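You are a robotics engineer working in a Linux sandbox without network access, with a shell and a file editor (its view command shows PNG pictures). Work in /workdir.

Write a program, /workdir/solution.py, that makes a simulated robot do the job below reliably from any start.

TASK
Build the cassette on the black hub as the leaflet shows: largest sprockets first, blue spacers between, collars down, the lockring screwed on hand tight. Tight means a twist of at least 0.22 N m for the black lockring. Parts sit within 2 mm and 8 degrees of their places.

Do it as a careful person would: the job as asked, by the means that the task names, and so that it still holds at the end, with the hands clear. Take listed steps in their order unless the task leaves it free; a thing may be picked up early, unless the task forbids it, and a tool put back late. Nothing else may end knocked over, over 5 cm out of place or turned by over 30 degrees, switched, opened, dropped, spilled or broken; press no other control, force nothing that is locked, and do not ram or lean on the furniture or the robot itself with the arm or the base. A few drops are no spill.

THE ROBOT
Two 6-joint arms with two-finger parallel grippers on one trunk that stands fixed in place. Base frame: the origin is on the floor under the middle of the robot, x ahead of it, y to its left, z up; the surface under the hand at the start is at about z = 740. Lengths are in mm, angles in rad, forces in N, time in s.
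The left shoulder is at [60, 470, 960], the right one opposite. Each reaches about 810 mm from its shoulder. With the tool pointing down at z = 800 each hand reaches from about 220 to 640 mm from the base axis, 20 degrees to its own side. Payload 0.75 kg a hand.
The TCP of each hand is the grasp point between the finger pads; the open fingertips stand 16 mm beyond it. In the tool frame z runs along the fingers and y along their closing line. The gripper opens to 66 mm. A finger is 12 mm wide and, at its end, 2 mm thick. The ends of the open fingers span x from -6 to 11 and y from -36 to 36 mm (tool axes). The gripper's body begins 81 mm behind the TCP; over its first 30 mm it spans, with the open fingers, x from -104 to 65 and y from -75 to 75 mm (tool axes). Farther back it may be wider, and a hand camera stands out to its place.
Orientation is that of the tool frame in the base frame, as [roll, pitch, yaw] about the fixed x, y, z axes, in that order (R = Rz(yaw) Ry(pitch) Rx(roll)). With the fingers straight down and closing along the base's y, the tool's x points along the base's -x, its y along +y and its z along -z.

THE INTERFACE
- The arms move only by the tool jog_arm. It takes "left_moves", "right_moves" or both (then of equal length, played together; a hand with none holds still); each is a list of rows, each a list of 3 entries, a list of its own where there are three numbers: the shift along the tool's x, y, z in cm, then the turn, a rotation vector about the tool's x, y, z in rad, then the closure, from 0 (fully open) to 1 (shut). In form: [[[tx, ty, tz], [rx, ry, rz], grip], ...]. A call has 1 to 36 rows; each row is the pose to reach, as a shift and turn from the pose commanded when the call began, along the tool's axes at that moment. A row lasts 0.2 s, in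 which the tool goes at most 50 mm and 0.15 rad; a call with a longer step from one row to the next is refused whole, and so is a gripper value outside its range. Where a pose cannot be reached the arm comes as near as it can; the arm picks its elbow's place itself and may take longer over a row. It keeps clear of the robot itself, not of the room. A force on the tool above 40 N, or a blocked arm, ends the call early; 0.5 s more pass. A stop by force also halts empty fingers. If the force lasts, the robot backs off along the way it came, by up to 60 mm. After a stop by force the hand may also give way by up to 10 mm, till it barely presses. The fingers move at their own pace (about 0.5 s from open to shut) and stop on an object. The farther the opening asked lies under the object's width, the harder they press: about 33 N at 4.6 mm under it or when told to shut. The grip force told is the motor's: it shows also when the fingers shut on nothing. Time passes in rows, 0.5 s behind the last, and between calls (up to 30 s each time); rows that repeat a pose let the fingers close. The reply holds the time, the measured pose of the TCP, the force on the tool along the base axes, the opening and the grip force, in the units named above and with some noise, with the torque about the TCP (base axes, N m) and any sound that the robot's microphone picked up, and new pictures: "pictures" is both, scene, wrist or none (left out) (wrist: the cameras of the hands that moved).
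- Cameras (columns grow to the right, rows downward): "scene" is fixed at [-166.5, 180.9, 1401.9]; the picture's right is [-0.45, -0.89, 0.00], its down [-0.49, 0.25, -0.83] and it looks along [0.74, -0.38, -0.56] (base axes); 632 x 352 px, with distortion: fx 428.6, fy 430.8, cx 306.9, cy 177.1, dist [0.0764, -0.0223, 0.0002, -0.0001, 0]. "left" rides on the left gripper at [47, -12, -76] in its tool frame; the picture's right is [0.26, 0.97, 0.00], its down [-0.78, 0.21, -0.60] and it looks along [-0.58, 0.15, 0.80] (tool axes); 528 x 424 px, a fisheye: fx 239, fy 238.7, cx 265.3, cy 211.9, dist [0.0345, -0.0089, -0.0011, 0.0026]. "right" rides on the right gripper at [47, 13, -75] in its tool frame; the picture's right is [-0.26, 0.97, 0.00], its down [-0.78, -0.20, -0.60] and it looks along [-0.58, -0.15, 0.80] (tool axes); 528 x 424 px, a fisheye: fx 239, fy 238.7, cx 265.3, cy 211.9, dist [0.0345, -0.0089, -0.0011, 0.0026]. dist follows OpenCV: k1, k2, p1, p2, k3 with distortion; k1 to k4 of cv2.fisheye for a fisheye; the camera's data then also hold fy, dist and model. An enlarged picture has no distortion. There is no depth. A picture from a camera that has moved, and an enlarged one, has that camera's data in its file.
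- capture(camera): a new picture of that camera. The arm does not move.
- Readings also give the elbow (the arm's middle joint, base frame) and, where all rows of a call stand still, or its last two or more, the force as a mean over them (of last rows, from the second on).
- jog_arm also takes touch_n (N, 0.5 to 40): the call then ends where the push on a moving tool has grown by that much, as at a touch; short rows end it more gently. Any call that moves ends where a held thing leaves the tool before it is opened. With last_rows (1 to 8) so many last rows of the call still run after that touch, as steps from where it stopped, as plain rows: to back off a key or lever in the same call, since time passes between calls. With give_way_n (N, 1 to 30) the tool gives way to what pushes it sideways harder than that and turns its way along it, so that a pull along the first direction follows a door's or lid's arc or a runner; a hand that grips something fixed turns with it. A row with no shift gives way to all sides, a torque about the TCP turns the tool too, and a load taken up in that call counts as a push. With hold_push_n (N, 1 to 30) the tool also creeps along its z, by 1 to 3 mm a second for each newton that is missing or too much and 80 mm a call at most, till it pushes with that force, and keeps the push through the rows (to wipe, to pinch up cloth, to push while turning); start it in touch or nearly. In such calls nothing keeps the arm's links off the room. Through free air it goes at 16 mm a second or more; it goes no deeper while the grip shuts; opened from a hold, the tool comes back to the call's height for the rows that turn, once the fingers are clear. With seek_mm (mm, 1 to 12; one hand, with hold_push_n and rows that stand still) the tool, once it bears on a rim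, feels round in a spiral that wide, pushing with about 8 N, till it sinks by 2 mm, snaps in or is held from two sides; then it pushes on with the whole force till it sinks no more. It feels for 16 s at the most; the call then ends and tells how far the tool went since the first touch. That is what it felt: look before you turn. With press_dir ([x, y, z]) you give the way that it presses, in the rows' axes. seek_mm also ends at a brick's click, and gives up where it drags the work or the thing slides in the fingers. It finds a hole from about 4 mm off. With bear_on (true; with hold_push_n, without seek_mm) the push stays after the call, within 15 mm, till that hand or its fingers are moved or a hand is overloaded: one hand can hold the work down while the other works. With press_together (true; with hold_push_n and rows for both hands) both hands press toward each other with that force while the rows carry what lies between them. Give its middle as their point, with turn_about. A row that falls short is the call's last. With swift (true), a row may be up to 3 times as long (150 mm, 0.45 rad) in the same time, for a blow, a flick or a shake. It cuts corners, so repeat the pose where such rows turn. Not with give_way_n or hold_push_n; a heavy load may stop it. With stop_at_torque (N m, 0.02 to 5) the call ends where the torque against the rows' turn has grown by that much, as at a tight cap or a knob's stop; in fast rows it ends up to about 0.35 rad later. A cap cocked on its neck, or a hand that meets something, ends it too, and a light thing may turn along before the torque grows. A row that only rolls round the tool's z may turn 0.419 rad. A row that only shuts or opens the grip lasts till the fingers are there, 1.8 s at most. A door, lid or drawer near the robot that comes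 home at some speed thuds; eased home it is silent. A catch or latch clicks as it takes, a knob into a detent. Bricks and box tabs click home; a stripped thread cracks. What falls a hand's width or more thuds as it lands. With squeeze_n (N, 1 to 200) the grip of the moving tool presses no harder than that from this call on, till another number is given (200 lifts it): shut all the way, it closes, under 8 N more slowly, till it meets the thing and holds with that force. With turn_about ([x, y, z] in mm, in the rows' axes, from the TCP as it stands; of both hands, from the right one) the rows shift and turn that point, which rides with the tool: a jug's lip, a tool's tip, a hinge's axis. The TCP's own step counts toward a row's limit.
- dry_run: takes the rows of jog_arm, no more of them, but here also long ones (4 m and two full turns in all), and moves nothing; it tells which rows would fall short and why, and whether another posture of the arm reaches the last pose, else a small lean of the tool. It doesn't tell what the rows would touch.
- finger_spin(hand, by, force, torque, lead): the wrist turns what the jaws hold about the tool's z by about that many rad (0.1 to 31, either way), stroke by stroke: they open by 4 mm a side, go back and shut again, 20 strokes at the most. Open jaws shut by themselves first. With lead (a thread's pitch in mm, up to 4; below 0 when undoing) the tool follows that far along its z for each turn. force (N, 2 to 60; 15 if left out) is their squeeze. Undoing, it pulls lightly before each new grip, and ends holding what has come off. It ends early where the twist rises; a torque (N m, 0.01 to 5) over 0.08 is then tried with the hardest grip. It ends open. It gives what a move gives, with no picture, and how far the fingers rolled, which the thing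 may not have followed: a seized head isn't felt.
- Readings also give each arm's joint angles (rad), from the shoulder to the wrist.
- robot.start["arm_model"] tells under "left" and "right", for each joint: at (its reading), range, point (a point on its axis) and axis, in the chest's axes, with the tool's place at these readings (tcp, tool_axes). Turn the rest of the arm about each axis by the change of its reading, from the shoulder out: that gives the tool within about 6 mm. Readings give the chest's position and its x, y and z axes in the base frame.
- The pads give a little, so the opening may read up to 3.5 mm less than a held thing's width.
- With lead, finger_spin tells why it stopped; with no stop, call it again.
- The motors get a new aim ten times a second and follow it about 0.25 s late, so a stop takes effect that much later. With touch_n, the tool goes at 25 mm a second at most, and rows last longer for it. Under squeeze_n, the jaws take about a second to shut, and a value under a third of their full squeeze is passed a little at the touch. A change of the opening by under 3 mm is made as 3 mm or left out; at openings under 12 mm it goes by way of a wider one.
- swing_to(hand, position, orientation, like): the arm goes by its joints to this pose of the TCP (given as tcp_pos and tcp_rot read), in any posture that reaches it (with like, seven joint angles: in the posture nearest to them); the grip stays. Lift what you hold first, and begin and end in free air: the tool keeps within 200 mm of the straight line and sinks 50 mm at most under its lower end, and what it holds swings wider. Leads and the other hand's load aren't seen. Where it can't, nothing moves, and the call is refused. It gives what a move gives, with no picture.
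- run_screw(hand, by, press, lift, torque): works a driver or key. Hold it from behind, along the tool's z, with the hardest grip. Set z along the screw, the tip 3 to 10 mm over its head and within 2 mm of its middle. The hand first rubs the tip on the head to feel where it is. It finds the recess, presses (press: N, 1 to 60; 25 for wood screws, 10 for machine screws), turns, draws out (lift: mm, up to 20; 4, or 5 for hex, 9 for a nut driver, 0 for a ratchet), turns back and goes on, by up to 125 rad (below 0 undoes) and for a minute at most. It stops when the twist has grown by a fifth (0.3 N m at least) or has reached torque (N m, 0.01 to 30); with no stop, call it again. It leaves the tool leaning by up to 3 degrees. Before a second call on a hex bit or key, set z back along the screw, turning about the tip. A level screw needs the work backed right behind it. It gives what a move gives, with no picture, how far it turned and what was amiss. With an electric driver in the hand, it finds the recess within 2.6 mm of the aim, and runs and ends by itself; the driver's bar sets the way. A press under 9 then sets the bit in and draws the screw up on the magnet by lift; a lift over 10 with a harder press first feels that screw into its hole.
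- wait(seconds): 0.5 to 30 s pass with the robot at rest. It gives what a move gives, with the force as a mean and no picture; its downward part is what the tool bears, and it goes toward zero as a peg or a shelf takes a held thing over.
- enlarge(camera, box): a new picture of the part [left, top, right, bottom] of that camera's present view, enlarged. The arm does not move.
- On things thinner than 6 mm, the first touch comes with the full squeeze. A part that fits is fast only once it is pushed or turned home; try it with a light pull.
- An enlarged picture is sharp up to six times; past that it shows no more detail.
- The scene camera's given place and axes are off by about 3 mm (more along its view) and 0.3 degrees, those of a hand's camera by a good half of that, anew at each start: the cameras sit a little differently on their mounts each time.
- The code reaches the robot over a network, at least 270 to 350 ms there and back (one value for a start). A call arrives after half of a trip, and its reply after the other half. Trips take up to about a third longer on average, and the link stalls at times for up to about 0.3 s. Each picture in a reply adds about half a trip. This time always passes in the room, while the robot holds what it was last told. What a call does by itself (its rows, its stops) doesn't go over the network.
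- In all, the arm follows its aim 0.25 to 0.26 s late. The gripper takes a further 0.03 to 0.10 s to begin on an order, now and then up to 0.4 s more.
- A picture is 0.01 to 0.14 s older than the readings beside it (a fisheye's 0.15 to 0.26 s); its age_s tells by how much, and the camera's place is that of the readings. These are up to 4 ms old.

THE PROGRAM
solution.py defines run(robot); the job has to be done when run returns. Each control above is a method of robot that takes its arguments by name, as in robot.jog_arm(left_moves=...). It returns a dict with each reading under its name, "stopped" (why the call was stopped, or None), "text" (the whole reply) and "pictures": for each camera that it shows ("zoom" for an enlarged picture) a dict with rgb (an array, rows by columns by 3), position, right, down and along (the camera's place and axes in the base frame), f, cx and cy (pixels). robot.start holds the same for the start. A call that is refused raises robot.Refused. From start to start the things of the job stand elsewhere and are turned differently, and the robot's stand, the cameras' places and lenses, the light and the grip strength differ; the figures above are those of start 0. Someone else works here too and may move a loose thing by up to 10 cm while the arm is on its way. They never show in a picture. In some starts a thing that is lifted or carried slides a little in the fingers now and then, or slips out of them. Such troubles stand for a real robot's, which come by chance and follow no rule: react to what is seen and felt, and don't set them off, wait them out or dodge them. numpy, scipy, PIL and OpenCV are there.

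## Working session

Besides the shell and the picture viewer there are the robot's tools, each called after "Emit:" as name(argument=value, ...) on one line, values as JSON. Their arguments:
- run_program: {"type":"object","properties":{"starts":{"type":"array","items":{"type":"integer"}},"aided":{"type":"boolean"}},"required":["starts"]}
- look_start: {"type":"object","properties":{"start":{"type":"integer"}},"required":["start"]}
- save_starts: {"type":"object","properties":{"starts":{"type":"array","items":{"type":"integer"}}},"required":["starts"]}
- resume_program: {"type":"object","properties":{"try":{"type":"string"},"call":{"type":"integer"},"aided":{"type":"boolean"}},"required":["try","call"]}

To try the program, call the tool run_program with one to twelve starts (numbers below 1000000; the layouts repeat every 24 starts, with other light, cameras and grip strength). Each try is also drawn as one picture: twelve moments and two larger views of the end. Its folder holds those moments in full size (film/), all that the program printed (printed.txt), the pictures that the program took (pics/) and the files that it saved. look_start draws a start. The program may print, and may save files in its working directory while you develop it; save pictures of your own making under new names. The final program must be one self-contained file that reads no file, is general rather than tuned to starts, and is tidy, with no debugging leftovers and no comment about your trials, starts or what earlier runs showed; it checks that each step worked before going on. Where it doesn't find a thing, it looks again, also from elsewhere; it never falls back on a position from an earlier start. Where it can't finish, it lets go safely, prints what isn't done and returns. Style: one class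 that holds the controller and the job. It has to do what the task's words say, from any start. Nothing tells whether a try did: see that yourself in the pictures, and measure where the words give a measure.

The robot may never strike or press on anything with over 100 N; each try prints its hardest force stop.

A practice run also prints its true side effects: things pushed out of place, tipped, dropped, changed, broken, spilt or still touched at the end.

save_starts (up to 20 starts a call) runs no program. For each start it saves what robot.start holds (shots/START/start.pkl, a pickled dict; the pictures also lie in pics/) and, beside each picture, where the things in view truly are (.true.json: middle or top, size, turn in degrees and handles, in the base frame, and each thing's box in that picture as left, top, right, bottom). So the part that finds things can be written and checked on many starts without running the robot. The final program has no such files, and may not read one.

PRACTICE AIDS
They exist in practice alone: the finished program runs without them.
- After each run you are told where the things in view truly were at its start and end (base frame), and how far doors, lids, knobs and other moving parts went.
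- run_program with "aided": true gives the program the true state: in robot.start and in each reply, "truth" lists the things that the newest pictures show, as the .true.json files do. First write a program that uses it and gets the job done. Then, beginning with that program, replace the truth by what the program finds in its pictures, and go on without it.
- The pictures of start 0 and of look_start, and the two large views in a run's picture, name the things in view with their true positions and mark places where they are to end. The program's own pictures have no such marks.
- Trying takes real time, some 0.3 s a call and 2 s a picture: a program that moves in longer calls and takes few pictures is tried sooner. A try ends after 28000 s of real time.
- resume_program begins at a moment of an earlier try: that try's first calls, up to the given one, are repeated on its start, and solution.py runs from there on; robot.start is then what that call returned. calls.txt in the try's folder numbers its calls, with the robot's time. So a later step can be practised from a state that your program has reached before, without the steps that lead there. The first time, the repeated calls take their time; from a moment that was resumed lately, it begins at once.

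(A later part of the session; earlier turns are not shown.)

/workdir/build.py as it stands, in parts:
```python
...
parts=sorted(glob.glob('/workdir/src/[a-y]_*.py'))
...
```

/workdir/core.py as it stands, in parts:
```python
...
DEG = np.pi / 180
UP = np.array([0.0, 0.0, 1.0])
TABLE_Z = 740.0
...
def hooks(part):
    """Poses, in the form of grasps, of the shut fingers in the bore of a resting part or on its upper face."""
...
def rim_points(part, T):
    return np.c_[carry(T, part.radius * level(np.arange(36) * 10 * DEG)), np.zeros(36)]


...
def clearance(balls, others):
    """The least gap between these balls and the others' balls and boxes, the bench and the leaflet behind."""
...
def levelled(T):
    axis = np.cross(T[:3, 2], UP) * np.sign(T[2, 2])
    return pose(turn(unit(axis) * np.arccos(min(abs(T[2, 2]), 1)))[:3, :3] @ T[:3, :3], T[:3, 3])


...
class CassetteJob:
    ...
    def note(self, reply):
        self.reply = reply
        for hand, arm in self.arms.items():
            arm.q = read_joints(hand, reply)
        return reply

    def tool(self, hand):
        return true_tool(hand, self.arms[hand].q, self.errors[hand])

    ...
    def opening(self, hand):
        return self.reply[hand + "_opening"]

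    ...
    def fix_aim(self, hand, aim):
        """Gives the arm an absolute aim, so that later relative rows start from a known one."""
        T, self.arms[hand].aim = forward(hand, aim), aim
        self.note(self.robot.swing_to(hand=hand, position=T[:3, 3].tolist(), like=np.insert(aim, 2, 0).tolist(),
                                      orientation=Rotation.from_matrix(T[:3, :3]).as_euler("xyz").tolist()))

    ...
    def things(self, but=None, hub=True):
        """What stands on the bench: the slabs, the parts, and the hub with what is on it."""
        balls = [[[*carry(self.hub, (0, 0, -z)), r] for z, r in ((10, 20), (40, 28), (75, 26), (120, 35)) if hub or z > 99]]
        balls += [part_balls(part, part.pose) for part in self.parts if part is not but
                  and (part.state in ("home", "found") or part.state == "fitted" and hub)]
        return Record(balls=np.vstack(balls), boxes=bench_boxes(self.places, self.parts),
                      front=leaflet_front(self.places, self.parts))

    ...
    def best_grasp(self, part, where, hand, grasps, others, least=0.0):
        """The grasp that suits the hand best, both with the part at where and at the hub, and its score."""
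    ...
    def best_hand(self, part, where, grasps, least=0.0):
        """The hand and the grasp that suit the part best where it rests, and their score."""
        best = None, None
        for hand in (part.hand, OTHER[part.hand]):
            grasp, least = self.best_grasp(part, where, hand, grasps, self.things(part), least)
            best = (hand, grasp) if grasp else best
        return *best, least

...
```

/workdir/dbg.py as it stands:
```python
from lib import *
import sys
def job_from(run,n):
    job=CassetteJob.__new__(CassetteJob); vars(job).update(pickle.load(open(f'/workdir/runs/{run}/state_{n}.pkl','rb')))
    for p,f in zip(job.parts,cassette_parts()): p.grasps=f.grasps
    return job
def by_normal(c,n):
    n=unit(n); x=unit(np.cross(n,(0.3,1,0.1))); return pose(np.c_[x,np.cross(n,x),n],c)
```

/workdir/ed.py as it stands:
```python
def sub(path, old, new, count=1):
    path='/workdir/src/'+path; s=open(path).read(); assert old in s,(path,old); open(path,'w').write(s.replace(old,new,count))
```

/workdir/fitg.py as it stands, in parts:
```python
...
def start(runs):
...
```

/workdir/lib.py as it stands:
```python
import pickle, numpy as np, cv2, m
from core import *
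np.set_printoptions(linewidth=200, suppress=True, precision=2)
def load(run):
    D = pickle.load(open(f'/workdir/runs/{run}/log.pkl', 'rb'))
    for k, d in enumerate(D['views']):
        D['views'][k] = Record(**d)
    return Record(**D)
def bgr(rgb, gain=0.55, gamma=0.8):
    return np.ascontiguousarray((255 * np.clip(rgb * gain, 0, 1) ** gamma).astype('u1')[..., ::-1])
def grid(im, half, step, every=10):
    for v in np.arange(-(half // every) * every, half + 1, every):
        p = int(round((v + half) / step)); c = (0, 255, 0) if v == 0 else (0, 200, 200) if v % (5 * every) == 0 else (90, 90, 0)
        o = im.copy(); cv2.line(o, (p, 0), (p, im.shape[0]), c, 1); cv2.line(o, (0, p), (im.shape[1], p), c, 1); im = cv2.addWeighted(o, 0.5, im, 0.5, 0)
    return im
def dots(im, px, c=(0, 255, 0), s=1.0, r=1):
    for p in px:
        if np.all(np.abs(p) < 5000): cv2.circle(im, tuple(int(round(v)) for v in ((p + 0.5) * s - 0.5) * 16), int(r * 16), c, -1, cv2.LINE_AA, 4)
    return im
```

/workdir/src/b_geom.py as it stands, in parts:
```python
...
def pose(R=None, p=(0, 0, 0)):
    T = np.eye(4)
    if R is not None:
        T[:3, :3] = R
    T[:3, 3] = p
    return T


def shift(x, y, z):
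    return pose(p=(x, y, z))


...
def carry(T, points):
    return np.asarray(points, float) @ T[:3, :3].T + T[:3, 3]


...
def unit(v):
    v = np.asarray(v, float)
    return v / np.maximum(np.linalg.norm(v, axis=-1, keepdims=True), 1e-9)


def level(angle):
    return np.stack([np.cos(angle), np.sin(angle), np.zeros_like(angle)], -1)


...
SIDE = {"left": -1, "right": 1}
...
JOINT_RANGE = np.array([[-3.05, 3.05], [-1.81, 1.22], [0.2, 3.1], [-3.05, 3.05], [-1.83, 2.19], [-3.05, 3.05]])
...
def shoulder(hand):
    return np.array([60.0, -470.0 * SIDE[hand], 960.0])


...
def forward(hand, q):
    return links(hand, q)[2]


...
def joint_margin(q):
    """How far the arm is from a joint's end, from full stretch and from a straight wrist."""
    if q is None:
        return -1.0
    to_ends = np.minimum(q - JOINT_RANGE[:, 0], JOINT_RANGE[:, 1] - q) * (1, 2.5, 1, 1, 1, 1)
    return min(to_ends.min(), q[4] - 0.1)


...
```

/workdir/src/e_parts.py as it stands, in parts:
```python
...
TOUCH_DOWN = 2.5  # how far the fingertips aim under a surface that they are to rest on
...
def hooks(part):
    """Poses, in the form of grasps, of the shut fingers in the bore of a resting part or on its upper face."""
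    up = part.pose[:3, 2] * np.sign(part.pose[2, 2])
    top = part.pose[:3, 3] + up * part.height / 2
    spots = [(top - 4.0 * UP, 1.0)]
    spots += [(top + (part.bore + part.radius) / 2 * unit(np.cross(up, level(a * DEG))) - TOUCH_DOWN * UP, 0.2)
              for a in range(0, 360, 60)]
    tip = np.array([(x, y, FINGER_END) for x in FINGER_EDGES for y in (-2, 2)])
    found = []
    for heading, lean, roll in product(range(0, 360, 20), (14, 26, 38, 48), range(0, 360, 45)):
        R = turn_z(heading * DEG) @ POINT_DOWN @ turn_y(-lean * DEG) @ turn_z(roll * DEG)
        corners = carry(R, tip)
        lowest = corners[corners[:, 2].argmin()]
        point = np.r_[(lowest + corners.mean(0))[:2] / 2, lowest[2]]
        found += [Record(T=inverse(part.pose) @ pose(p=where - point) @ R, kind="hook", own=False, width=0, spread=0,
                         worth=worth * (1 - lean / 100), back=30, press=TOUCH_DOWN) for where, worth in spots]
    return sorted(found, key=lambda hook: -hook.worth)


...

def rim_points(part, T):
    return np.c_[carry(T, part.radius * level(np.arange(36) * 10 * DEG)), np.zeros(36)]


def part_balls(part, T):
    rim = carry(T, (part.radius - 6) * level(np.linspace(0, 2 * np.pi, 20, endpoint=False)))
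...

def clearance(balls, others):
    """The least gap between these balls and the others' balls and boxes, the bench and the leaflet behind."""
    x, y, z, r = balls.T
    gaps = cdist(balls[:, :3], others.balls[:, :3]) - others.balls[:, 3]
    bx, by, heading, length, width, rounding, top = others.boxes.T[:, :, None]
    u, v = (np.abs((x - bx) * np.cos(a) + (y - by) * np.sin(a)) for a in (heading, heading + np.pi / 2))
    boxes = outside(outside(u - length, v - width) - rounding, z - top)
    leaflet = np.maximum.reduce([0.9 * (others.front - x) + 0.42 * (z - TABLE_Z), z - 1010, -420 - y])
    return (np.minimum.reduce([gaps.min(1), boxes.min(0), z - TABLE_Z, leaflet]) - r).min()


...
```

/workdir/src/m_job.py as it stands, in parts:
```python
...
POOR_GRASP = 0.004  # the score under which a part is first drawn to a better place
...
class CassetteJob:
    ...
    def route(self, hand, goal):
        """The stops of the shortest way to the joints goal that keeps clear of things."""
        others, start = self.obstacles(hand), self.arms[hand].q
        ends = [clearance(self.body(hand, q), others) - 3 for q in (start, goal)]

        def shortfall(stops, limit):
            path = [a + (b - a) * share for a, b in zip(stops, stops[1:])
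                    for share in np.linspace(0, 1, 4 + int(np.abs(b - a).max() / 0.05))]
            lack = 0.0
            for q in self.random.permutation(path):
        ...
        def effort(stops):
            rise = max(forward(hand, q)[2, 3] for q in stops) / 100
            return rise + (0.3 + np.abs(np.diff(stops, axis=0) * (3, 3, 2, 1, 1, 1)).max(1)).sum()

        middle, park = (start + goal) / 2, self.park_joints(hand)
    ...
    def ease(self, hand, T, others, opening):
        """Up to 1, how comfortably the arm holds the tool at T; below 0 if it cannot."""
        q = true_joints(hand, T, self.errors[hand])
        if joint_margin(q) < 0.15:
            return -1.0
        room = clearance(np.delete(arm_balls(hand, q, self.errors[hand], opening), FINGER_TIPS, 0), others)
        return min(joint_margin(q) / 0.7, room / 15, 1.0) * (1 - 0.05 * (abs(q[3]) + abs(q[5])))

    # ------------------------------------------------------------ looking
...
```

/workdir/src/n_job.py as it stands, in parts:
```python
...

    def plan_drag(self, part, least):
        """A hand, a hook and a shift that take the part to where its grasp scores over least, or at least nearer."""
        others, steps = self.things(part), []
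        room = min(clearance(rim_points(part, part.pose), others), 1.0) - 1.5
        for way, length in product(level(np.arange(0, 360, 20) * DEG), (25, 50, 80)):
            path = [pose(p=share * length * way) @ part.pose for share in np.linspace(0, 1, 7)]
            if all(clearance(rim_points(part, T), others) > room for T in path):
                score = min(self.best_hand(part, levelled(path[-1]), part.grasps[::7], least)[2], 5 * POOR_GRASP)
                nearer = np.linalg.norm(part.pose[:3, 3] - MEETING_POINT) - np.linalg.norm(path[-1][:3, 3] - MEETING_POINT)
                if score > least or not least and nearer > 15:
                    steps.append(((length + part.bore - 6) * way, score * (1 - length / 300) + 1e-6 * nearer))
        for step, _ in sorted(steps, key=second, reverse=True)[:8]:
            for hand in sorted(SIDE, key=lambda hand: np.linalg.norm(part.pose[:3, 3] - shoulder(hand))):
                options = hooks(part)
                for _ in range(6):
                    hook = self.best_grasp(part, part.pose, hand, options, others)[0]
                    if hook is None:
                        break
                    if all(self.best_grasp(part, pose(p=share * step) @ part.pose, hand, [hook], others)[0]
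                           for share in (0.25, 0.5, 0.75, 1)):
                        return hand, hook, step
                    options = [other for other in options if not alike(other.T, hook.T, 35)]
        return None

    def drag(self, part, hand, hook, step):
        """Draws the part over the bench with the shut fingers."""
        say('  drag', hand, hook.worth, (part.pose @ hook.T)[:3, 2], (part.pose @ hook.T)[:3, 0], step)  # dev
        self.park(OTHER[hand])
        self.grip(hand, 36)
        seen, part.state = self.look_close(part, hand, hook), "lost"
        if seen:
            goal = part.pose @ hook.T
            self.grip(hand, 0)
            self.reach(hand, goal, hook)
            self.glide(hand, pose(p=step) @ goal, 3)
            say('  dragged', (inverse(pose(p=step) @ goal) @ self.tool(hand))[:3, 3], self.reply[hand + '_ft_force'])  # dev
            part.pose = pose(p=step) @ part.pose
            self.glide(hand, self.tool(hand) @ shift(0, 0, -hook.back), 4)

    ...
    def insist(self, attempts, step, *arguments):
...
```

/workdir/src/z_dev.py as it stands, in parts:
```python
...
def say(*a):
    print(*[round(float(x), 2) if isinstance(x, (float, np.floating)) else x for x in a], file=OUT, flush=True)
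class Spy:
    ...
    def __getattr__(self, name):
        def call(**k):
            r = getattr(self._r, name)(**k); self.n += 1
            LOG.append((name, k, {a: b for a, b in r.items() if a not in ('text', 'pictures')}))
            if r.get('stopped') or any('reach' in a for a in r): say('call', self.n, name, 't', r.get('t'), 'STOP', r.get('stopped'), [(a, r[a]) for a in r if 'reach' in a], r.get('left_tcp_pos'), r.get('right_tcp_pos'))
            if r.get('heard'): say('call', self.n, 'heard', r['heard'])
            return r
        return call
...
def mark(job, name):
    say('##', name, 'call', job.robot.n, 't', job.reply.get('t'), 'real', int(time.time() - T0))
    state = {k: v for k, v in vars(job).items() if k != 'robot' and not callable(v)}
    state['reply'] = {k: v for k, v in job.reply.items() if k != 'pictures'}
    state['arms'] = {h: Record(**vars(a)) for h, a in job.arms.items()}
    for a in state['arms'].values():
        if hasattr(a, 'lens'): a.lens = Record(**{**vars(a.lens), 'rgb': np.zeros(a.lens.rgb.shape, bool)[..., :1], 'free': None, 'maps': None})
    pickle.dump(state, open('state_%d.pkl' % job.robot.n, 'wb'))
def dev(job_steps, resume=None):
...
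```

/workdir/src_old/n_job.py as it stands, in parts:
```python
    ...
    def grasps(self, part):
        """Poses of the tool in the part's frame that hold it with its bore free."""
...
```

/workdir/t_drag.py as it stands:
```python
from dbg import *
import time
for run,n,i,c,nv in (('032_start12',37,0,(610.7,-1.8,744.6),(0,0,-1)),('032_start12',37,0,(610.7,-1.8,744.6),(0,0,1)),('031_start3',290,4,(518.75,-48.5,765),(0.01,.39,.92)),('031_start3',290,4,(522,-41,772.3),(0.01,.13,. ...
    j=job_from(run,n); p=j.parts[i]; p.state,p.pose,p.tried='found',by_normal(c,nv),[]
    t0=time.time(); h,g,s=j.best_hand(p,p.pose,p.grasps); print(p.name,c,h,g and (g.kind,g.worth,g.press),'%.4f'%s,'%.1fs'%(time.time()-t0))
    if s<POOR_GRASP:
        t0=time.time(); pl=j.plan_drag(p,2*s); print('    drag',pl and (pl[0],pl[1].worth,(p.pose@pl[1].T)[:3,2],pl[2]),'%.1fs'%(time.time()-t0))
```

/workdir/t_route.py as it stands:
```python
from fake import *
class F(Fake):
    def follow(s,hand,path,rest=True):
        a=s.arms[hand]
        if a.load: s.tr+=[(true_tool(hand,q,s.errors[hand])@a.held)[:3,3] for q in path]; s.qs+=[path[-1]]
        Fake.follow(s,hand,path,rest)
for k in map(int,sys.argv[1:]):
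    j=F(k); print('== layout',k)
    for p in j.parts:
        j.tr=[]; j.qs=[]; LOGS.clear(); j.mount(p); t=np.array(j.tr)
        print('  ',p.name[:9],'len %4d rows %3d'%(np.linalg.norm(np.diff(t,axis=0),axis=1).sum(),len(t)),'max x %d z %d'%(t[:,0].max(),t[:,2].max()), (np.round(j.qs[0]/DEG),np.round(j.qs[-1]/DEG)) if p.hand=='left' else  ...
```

```bash
cd /workdir && python3 - <<'E'
from dbg import *
j=job_from('032_start12',37); p=j.parts[0]; p.state,p.pose,p.tried='found',by_normal((610.7,-1.8,744.6),(0,0,1)),[]
o=j.things(p); print(j.places, o.front)
room=min(clearance(rim_points(p,p.pose),o),1)-1.5; print(room)
for a in range(0,360,20):
  for L in (25,50,80):
    path=[pose(p=s*L*level(a*DEG))@p.pose for s in np.linspace(0,1,7)]
    if all(clearance(rim_points(p,T),o)>room for T in path): print(a,L,path[-1][:2,3],'%.4f'%j.best_hand(p,levelled(path[-1]),p.grasps)[2],end=' | ')
H=hooks(p)
for h in SIDE:
    g,s=j.best_grasp(p,p.pose,h,H,o); print(h,s,g and (g.worth,(p.pose@g.T)[:3,2]))
print([ (y,x) for y in range(-600,400,50) for x in range(400,700,20) if j.best_hand(p,shift(x,y,745),p.grasps[::5])[2]>0 and not j.best_hand(p,shift(x+20,y,745),p.grasps[::5])[2]>0])
E
```

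```text
{'board': array([ 450.5 , -291.55,   -1.79]), 'holder': array([430.88, 128.23,  -1.74]), 'foot': array([512.54, -97.75,  -1.56])} 684.8490036827608
-0.5
60 25 [623.2   19.85] 0.0000 | 80 25 [615.04  22.82] 0.0000 | 80 50 [619.38  47.44] 0.0000 | 80 80 [624.59  76.98] 0.0000 | 100 25 [606.36  22.82] 0.0000 | 100 50 [602.02  47.44] 0.0000 | 100 80 [596.81  76.98] 0.0000 | 120 25 [598.2   19.85] 0.0000 | 120 50 [585.7  41.5] 0.0000 | 120 80 [570.7   67.48] 0.0000 | 140 25 [591.55  14.27] 0.0000 | 140 50 [572.4   30.34] 0.0000 | 140 80 [549.42  49.62] 0.0049 | 300 25 [623.2  -23.45] 0.0000 | left 0.005981698868693108 (0.124, array([ 0.31, -0.53, -0.79]))
right 0.0 None
[(-600, 680), (-400, 660), (-350, 660), (-300, 660), (-250, 660), (-200, 640), (-150, 460), (-150, 620), (-100, 440), (-50, 460), (0, 500), (50, 540), (100, 580), (150, 620), (200, 600), (250, 540), (300, 540), (350, 480)]
```

```bash
cd /workdir && python3 - <<'E'
from dbg import *
j=job_from('032_start12',37); p=j.parts[0]; p.state,p.pose,p.tried='found',by_normal((610.7,-1.8,744.6),(0,0,1)),[]
o=j.things(p); H=hooks(p)
ok=[g for g in H if j.best_grasp(p,p.pose,'left',[g],o)[0]]; print(len(H),len(ok))
for a,L in ((140,25),(140,50),(120,50),(100,50),(120,80),(140,80)):
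    good=[g for g in ok if all(j.best_grasp(p,pose(p=s*L*level(a*DEG))@p.pose,'left',[g],o)[0] for s in (.5,1))]
    print(a,L,len(good),[(round(g.worth,2),(p.pose@g.T)[:3,2].round(1).tolist()) for g in good[:3]])
E
```

```text
4032 56
140 25 30 [(0.12, [0.3, -0.5, -0.8]), (0.12, [0.3, -0.5, -0.8]), (0.12, [0.3, -0.5, -0.8])]
140 50 5 [(0.12, [0.3, -0.5, -0.8]), (0.12, [0.3, -0.5, -0.8]), (0.12, [0.3, -0.5, -0.8])]
120 50 12 [(0.12, [0.3, -0.5, -0.8]), (0.12, [0.3, -0.5, -0.8]), (0.12, [0.3, -0.5, -0.8])]
100 50 32 [(0.12, [0.3, -0.5, -0.8]), (0.12, [0.3, -0.5, -0.8]), (0.12, [0.3, -0.5, -0.8])]
120 80 4 [(0.12, [0.3, -0.5, -0.8]), (0.12, [0.3, -0.5, -0.8]), (0.12, [0.3, -0.5, -0.8])]
140 80 0 []
```

```bash
cd /workdir && python3 - <<'E'
from ed import sub
s=open('src/n_job.py').read()
a=s.index('    def plan_drag('); b=s.index('    def drag(self')
s=s[:a]+'''    def drag_steps(self, part, least):
        """Free shifts of the part to where its grasp scores over least or, with no grasp, toward an arm; best first."""
        others, steps = self.things(part), []
        room = min(clearance(rim_points(part, part.pose), others), 1.0) - 1.5
        for way, length in product(level(np.arange(0, 360, 20) * DEG), (25, 50, 80)):
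            path = [pose(p=share * length * way) @ part.pose for share in np.linspace(0, 1, 7)]
            if all(clearance(rim_points(part, T), others) > room for T in path):
                score = min(self.best_hand(part, levelled(path[-1]), part.grasps[::5], least)[2], 5 * POOR_GRASP)
                before, after = (min(np.linalg.norm(T[:3, 3] - shoulder(hand)) for hand in SIDE) for T in path[::6])
                if score > least or not least and before - after > 10:
                    steps.append((length * way, score * (1 - length / 300) + 1e-6 * (before - after)))
        return [step for step, _ in sorted(steps, key=second, reverse=True)]

    def plan_drag(self, part, least):
        """The hand, the hook and the tool's shift for the best of these shifts that an arm can make."""
        others = self.things(part)

        def score(hand, hook, step):
            return self.best_grasp(part, pose(p=step) @ part.pose, hand, [hook], others)[1]

        options = [(hand, hook) for hand, hook in product(SIDE, hooks(part)) if score(hand, hook, np.zeros(3)) > 0]
        for step in self.drag_steps(part, least):
            best, most = None, 0.0
            for hand, hook in options:
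                pull = step + hook.slack * unit(step)
                if all(score(hand, hook, share * pull) > most for share in (1, 0, 0.33, 0.67)):
                    best, most = (hand, hook, pull), min(score(hand, hook, share * pull) for share in (1, 0, 0.33, 0.67))
            if best:
                return best
        return None

'''+s[b:]
open('src/n_job.py','w').write(s)
sub('e_parts.py','''    spots = [(top - 4.0 * UP, 1.0)]
    spots += [(top + (part.bore + part.radius) / 2 * unit(np.cross(up, level(a * DEG))) - TOUCH_DOWN * UP, 0.2)
              for a in range(0, 360, 60)]
''','''    spots = [(top - 4.0 * UP, part.bore - 6, 1.0)]
    spots += [(top + (part.bore + part.radius) / 2 * unit(np.cross(up, level(a * DEG))) - TOUCH_DOWN * UP, 0.0, 0.2)
              for a in range(0, 360, 60)]
''')
sub('e_parts.py','''                         worth=worth * (1 - lean / 100), back=30, press=TOUCH_DOWN) for where, worth in spots]
    return sorted(found, key=lambda hook: -hook.worth)
''','''                         worth=worth * (1 - lean / 100), back=30, press=TOUCH_DOWN, slack=slack)
                  for where, slack, worth in spots]
    return found
''')
sub('e_parts.py','''    """Poses, in the form of grasps, of the shut fingers in the bore of a resting part or on its upper face."""''','''    """Poses of the shut fingers in the bore of a resting part or on its upper face, in the form of grasps.  The
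    slack is how far the fingers move before the part follows."""''')
sub('m_job.py','''            rise = max(forward(hand, q)[2, 3] for q in stops) / 100
            return rise + (0.3 + np.abs(np.diff(stops, axis=0) * (3, 3, 2, 1, 1, 1)).max(1)).sum()
''','''            held = self.arms[hand].held[:3, 3] if self.arms[hand].load else np.zeros(3)
            far, _, high = np.max([carry(forward(hand, a + (b - a) * share), held) for a, b in zip(stops, stops[1:])
                                   for share in np.linspace(0, 1, 5)], 0)
            return far / 50 + high / 100 + (0.3 + np.abs(np.diff(stops, axis=0) * (3, 3, 2, 1, 1, 1)).max(1)).sum()
''')
sub('m_job.py','''"""The stops of the shortest way to the joints goal that keeps clear of things."""''','''"""The stops of a short, low and near way to the joints goal that keeps clear of things."""''')
E
python3 build.py src/z_dev.py; python3 t_drag.py > a.txt & python3 t_route.py 12 3 | sed 's/array//g' | grep -v "spa\|lock"; wait; cat a.txt
```

```text
== layout 12
   sprocket  len  442 rows  69 max x 550 z 956 (([  53.,   26.,   84.,  -16.,   55., -130.]), ([  62.,   58.,   72., -136.,   50.,   59.]))
   21-tooth  len  481 rows  50 max x 510 z 989 (([  58.,   20.,  127., -109.,   43.,  -36.]), ([  62.,   56.,   73., -135.,   49.,   57.]))
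   second sp len  398 rows  42 max x 526 z 978 
   19-tooth  len  459 rows  52 max x 533 z 981 (([  56.,   33.,   77.,  -17.,   56., -126.]), ([  62.,   56.,   73., -135.,   49.,   57.]))
   17-tooth  len  601 rows  52 max x 510 z 989 (([ 39.,  19., 101., -10.,  47.,  34.]), ([ 41.,  56.,  72., 133.,  49., -55.]))
   15-tooth  len  477 rows  44 max x 509 z 944 (([ 48.,  27.,  89., -11.,  52.,  43.]), ([ 42.,  56.,  72., 133.,  49., -55.]))
   13-tooth  len  368 rows  49 max x 509 z 977 
   11-tooth  len  415 rows  38 max x 509 z 1005 
== layout 3
   sprocket  len  457 rows  61 max x 519 z 1004 (([ 61.,  43.,  76., -72.,  56., -72.]), ([  62.,   58.,   72., -136.,   50.,   59.]))
   21-tooth  len  414 rows  44 max x 518 z 989 (([ 56.,  34.,  98., -84.,  49., -57.]), ([  62.,   56.,   73., -135.,   49.,   57.]))
   second sp len  409 rows  42 max x 555 z 976 
   19-tooth  len  608 rows  83 max x 523 z 990 (([ 61.,  52.,  60., -62.,  58., -83.]), ([ 41.,  56.,  72., 133.,  49., 125.]))
   17-tooth  len  468 rows  50 max x 587 z 949 (([  40.,   31.,   81.,  -17.,   54., -126.]), ([  62.,   55.,   73., -135.,   49.,   57.]))
   15-tooth  len  533 rows  50 max x 548 z 986 (([  46.,   44.,   59.,  -17.,   64., -123.]), ([  62.,   55.,   72., -135.,   48.,   56.]))
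   13-tooth  len  363 rows  32 max x 509 z 978 
   11-tooth  len  373 rows  37 max x 509 z 948 
sprocket cluster (610.7, -1.8, 744.6) left ('wall', 0.045, 0.0) 0.0012 0.1s
    drag ('left', 0.124, array([ 0.31, -0.53, -0.79]), array([-40.  ,  69.28,   0.  ])) 1.2s
sprocket cluster (610.7, -1.8, 744.6) None None 0.0000 0.1s
    drag ('left', 0.124, array([ 0.31, -0.53, -0.79]), array([-40.  ,  69.28,   0.  ])) 1.2s
19-tooth sprocket (518.75, -48.5, 765) left ('wall', 0.075, 0.0) 0.0009 0.2s
    drag ('right', 0.52, array([ 0.7 , -0.25, -0.67]), array([-90.2,   0. ,   0. ])) 3.3s
19-tooth sprocket (522, -41, 772.3) left ('wall', 0.09, 0.0) 0.0023 0.2s
    drag ('right', 0.52, array([ 0.7 , -0.25, -0.67]), array([-84.76,  30.85,   0.  ])) 2.7s
21-tooth sprocket (514, 126.5, 777.5) left ('wall', 0.15, 0.0) 0.0082 0.2s
lockring (615, -307, 745) right ('rim', 0.5, 2.5) 0.0167 0.3s
lockring (600, -105, 746) None None 0.0000 0.1s
    drag ('right', 0.52, array([ 0.13,  0.73, -0.67]), array([ -9.55, -54.16,   0.  ])) 1.6s
19-tooth sprocket (615, -60, 741) None None 0.0000 0.1s
    drag None 1.1s
```

```bash
cd /workdir && python3 - <<'E'
from ed import sub
sub('m_job.py','''        return min(joint_margin(q) / 0.7, room / 15, 1.0) * (1 - 0.05 * (abs(q[3]) + abs(q[5])))
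''','''        margin = min(joint_margin(q), JOINT_RANGE[1, 1] - q[1])
        return min(margin / 0.7, room / 15, 1.0) * (1 - 0.05 * (abs(q[3]) + abs(q[5])))
''')
E
python3 build.py src/z_dev.py; python3 t_drag.py > a.txt & python3 t_route.py 12 3 | sed 's/array//g' | grep -v "spa\|lock\|sp l\|1[13]-t"; python3 fake.py 9 10 13 14 15 | grep "19-t" | cut -c1-160;  wait; cat a.txt
```

```text
== layout 12
   sprocket  len  647 rows  70 max x 509 z 953 (([ 55.,  24.,  89., -23.,  50.,  57.]), ([ 46.,  56.,  78., 153.,  48., -71.]))
   21-tooth  len  573 rows  71 max x 593 z 948 (([42., 24., 90., -6., 58., 34.]), ([  58.,   53.,   79., -155.,   46., -108.]))
   19-tooth  len  584 rows  50 max x 509 z 955 (([ 58.,  31.,  82., -24.,  51.,  60.]), ([ 46.,  53.,  79., 152.,  46., -70.]))
   17-tooth  len  556 rows  62 max x 596 z 931 (([37., 21., 96., -6., 53., 30.]), ([  58.,   53.,   79., -155.,   45., -109.]))
   15-tooth  len  611 rows  54 max x 546 z 984 (([  46.,   29.,   84.,   -7.,   58., -141.]), ([  58.,   53.,   79., -154.,   45.,   71.]))
== layout 3
   sprocket  len  445 rows  65 max x 527 z 980 (([ 58.,  42.,  71., -57.,  55., -87.]), ([  58.,   55.,   79., -155.,   47.,   73.]))
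   21-tooth  len  444 rows  49 max x 533 z 1001 (([ 53.,  32.,  94., -67.,  45., -75.]), ([  58.,   53.,   79., -155.,   46.,   72.]))
   19-tooth  len  423 rows  48 max x 536 z 980 (([ 60.,  51.,  57., -54.,  58., -90.]), ([  58.,   53.,   79., -155.,   45.,   72.]))
   17-tooth  len  583 rows  48 max x 509 z 951 (([ 42.,  30.,  86., -24.,  49.,  60.]), ([ 46.,  53.,  78., 152.,  45., -70.]))
   15-tooth  len  467 rows  46 max x 519 z 989 (([ 56.,  39.,  84., -64.,  48., -78.]), ([  58.,   53.,   79., -154.,   45.,   71.]))
   19-tooth sprocket  carry 607 grasp left face True 0.0 1.0 0.15 0.24 15.19
   19-tooth sprocket  carry 1040 grasp right face True 0.0 1.0 0.41 None 8.17|meeting left face True 1.0 0.81 0.34 0.44 [ 64.46  11.25 101.79 -25.66  34.12 -61.
   19-tooth sprocket  carry 1303 grasp right face True 0.0 1.0 0.47 None 9.45|meeting left face True 1.0 0.8 0.35 0.44 [  75.32   26.38  126.42 -135.99   69.   
   19-tooth sprocket  carry 386 grasp left face True 0.0 1.0 0.13 0.33 13.94
   19-tooth sprocket  carry 906 grasp right face True 0.0 1.0 0.37 None 7.47|meeting left face True 1.0 0.9 0.35 0.45 [  36.26   40.75   64.78   54.67   89.74 -
sprocket cluster (610.7, -1.8, 744.6) left ('wall', 0.045, 0.0) 0.0005 0.1s
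    drag ('left', 0.124, array([ 0.58, -0.21, -0.79]), array([-40.  ,  69.28,   0.  ])) 1.2s
sprocket cluster (610.7, -1.8, 744.6) None None 0.0000 0.1s
    drag ('left', 0.124, array([ 0.58, -0.21, -0.79]), array([-40.  ,  69.28,   0.  ])) 1.2s
19-tooth sprocket (518.75, -48.5, 765) left ('wall', 0.075, 0.0) 0.0009 0.2s
    drag ('left', 0.62, array([ 0.47, -0.4 , -0.79]), array([-69.1 ,  57.98,   0.  ])) 3.3s
19-tooth sprocket (522, -41, 772.3) left ('wall', 0.09, 0.0) 0.0019 0.2s
    drag ('left', 0.62, array([ 0.47, -0.4 , -0.79]), array([-84.76,  30.85,   0.  ])) 2.8s
21-tooth sprocket (514, 126.5, 777.5) left ('wall', 0.1, 0.0) 0.0040 0.3s
lockring (615, -307, 745) right ('rim', 0.5, 2.5) 0.0167 0.3s
lockring (600, -105, 746) None None 0.0000 0.1s
    drag ('right', 0.52, array([ 0.13,  0.73, -0.67]), array([ -9.55, -54.16,   0.  ])) 1.7s
19-tooth sprocket (615, -60, 741) None None 0.0000 0.1s
    drag None 1.0s
```

```bash
cd /workdir && python3 - <<'E'
from ed import sub
sub('e_parts.py','''def clearance(balls, others):
    """The least gap between these balls and the others' balls and boxes, the bench and the leaflet behind."""
    x, y, z, r = balls.T
    gaps = cdist(balls[:, :3], others.balls[:, :3]) - others.balls[:, 3]
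''','''def gaps(balls, others):
    """Each ball's gap to the others' balls and boxes, the bench and the leaflet behind."""
    x, y, z, r = balls.T
    rounds = cdist(balls[:, :3], others.balls[:, :3]) - others.balls[:, 3]
''')
sub('e_parts.py','''    return (np.minimum.reduce([gaps.min(1), boxes.min(0), z - TABLE_Z, leaflet]) - r).min()
''','''    return np.minimum.reduce([rounds.min(1), boxes.min(0), z - TABLE_Z, leaflet]) - r


def clearance(balls, others):
    return gaps(balls, others).min()


def overlap(part, T, others):
    """How deep, summed over its rim, the part at T lies in other things."""
    rim = carry(T, part.radius * level(np.arange(72) * 5 * DEG))
    return np.maximum(2 - gaps(np.c_[rim, np.zeros(len(rim))], others), 0).sum()
''')
sub('e_parts.py','''def rim_points(part, T):
    return np.c_[carry(T, part.radius * level(np.arange(36) * 10 * DEG)), np.zeros(36)]


''','')
sub('n_job.py','''        room = min(clearance(rim_points(part, part.pose), others), 1.0) - 1.5
''','''        allowed = overlap(part, part.pose, others) + 6
''')
sub('n_job.py','''all(clearance(rim_points(part, T), others) > room for T in path)''','''all(overlap(part, T, others) < allowed for T in path)''')
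E
cat > src/zz_probe.py <<'E'
def probe(job):
    rng=np.random.default_rng(int(job.robot.start['left_tcp_pos'][0]*10)+SEED)
    plan={p.name:int(rng.integers(5,55)) for p in job.parts if rng.random()<SHARE or p.teeth==30}
    spy=job.robot; real=Spy.__getattr__(spy,'jog_arm')
    def jog_arm(**k):
        hand='left' if 'left_moves' in k else 'right'; rows=k[hand+'_moves']; part=job.arms[hand].load
        if part and part.name in plan and len(rows)>4:
            n=plan[part.name]; plan[part.name]-=len(rows)
            if n<len(rows)-2 or plan[part.name]<=0:
                del plan[part.name]; n=max(1,min(n,len(rows)-2)); c=max(0,1-(job.opening(hand)+12)/66)
                r=real(**{hand+'_moves':rows[:n-1]+[[a,b,c] for a,b,_ in rows[n-1:n+2]]})
                r=real(**{hand+'_moves':[[[0,0,0],[0,0,0],c]]*2}); job.note(r)
                say('## drop',part.name,(job.tool(hand)@job.arms[hand].held)[:3,3])
                r=real(**{hand+'_moves':[[[0,0,-1],[0,0,0],c]]*2+[[[0,0,-1],[0,0,0],1.0]]*4})
                return {**r,'stopped':'probe'}
        return real(**k)
    spy.jog_arm=jog_arm
    for hand in SIDE: job.fix_aim(hand, job.arms[hand].q)
    job.insist(4,job.survey); job.insist(4,job.find_hub); mark(job,'surveyed')
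    for k,part in enumerate(job.parts):
        try: job.insist(7,job.mount,part)
        except RuntimeError as e:
            say('## GAVE UP',part.name,e,part.state)
            job.insist(3,job.clear_hands)
            if part.state!='fitted':
                part.state='found'
                for later in job.parts[k+1:-1]: later.bottom-=part.height
    job.insist(3,job.clear_hands)
SEED,SHARE=2,1.0
run=dev(probe)
E
python3 build.py src/z_dev.py src/zz_probe.py; python3 t_drag.py
```

```text
sprocket cluster (610.7, -1.8, 744.6) left ('wall', 0.045, 0.0) 0.0005 0.1s
    drag ('left', 0.124, array([ 0.58, -0.21, -0.79]), array([-40.  ,  69.28,   0.  ])) 1.3s
sprocket cluster (610.7, -1.8, 744.6) None None 0.0000 0.1s
    drag ('left', 0.124, array([ 0.58, -0.21, -0.79]), array([-40.  ,  69.28,   0.  ])) 1.1s
19-tooth sprocket (518.75, -48.5, 765) left ('wall', 0.075, 0.0) 0.0009 0.2s
    drag ('left', 0.62, array([ 0.47, -0.4 , -0.79]), array([-69.1 ,  57.98,   0.  ])) 2.8s
19-tooth sprocket (522, -41, 772.3) left ('wall', 0.09, 0.0) 0.0019 0.2s
    drag ('left', 0.62, array([ 0.47, -0.4 , -0.79]), array([-84.76,  30.85,   0.  ])) 2.9s
21-tooth sprocket (514, 126.5, 777.5) left ('wall', 0.1, 0.0) 0.0040 0.3s
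lockring (615, -307, 745) right ('rim', 0.5, 2.5) 0.0167 0.3s
lockring (600, -105, 746) None None 0.0000 0.1s
    drag ('right', 0.52, array([ 0.13,  0.73, -0.67]), array([ -9.55, -54.16,   0.  ])) 1.7s
19-tooth sprocket (615, -60, 741) None None 0.0000 0.1s
    drag None 1.1s
```

```bash
cd /workdir && ls && wc -l src/*.py && cat build.py && cat src/zz_probe.py
```

```text
a.txt
b.txt
build.py
calls.py
core.py
dbg.py
dev.txt
dv.py
ed.py
err0.py
err1.py
fake.py
fake2.py
fit0.py
fitg.py
geo.py
hubs.py
lay.py
lib.py
lib0.py
m.py
mont.py
pics
pl.py
runs
shots
show.py
solution.py
src
src_old
src_v5
src_v6
start0
t1.py
t2.py
t3.py
t_conf.py
t_drag.py
t_far.py
t_route.py
t_spot.py
tab.py
unw.py
v
x1.py
x2.py
x3.py
x4.py
x5.py
x6.py
x7.py
    20 src/a_head.py
   186 src/b_geom.py
    95 src/c_cam.py
   124 src/d_bench.py
   216 src/e_parts.py
   125 src/e_shape.py
   107 src/f_fit.py
    68 src/g_spot.py
   379 src/m_job.py
   617 src/n_job.py
    53 src/z_dev.py
    30 src/zz_probe.py
  2020 total
import glob,sys
parts=sorted(glob.glob('/workdir/src/[a-y]_*.py'))
core=''.join(open(p).read() for p in parts)
open('/workdir/core.py','w').write(core+'\n\ndef say(*a): pass\ndef keep(*a, **k): pass\ndef mark(*a): pass\n')
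if sys.argv[1:]==['final']:
    open('/workdir/solution.py','w').write(''.join(l for l in core.splitlines(True) if not l.rstrip().endswith('# dev')))
elif len(sys.argv)>1:
    open('/workdir/solution.py','w').write(core+''.join(open(p).read() for p in sys.argv[1:]))
def probe(job):
    rng=np.random.default_rng(int(job.robot.start['left_tcp_pos'][0]*10)+SEED)
    plan={p.name:int(rng.integers(5,55)) for p in job.parts if rng.random()<SHARE or p.teeth==30}
    spy=job.robot; real=Spy.__getattr__(spy,'jog_arm')
    def jog_arm(**k):
        hand='left' if 'left_moves' in k else 'right'; rows=k[hand+'_moves']; part=job.arms[hand].load
        if part and part.name in plan and len(rows)>4:
            n=plan[part.name]; plan[part.name]-=len(rows)
            if n<len(rows)-2 or plan[part.name]<=0:
                del plan[part.name]; n=max(1,min(n,len(rows)-2)); c=max(0,1-(job.opening(hand)+12)/66)
                r=real(**{hand+'_moves':rows[:n-1]+[[a,b,c] for a,b,_ in rows[n-1:n+2]]})
                r=real(**{hand+'_moves':[[[0,0,0],[0,0,0],c]]*2}); job.note(r)
                say('## drop',part.name,(job.tool(hand)@job.arms[hand].held)[:3,3])
                r=real(**{hand+'_moves':[[[0,0,-1],[0,0,0],c]]*2+[[[0,0,-1],[0,0,0],1.0]]*4})
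                return {**r,'stopped':'probe'}
        return real(**k)
    spy.jog_arm=jog_arm
    for hand in SIDE: job.fix_aim(hand, job.arms[hand].q)
    job.insist(4,job.survey); job.insist(4,job.find_hub); mark(job,'surveyed')
    for k,part in enumerate(job.parts):
        try: job.insist(7,job.mount,part)
        except RuntimeError as e:
            say('## GAVE UP',part.name,e,part.state)
            job.insist(3,job.clear_hands)
            if part.state!='fitted':
                part.state='found'
                for later in job.parts[k+1:-1]: later.bottom-=part.height
    job.insist(3,job.clear_hands)
SEED,SHARE=2,1.0
run=dev(probe)
```

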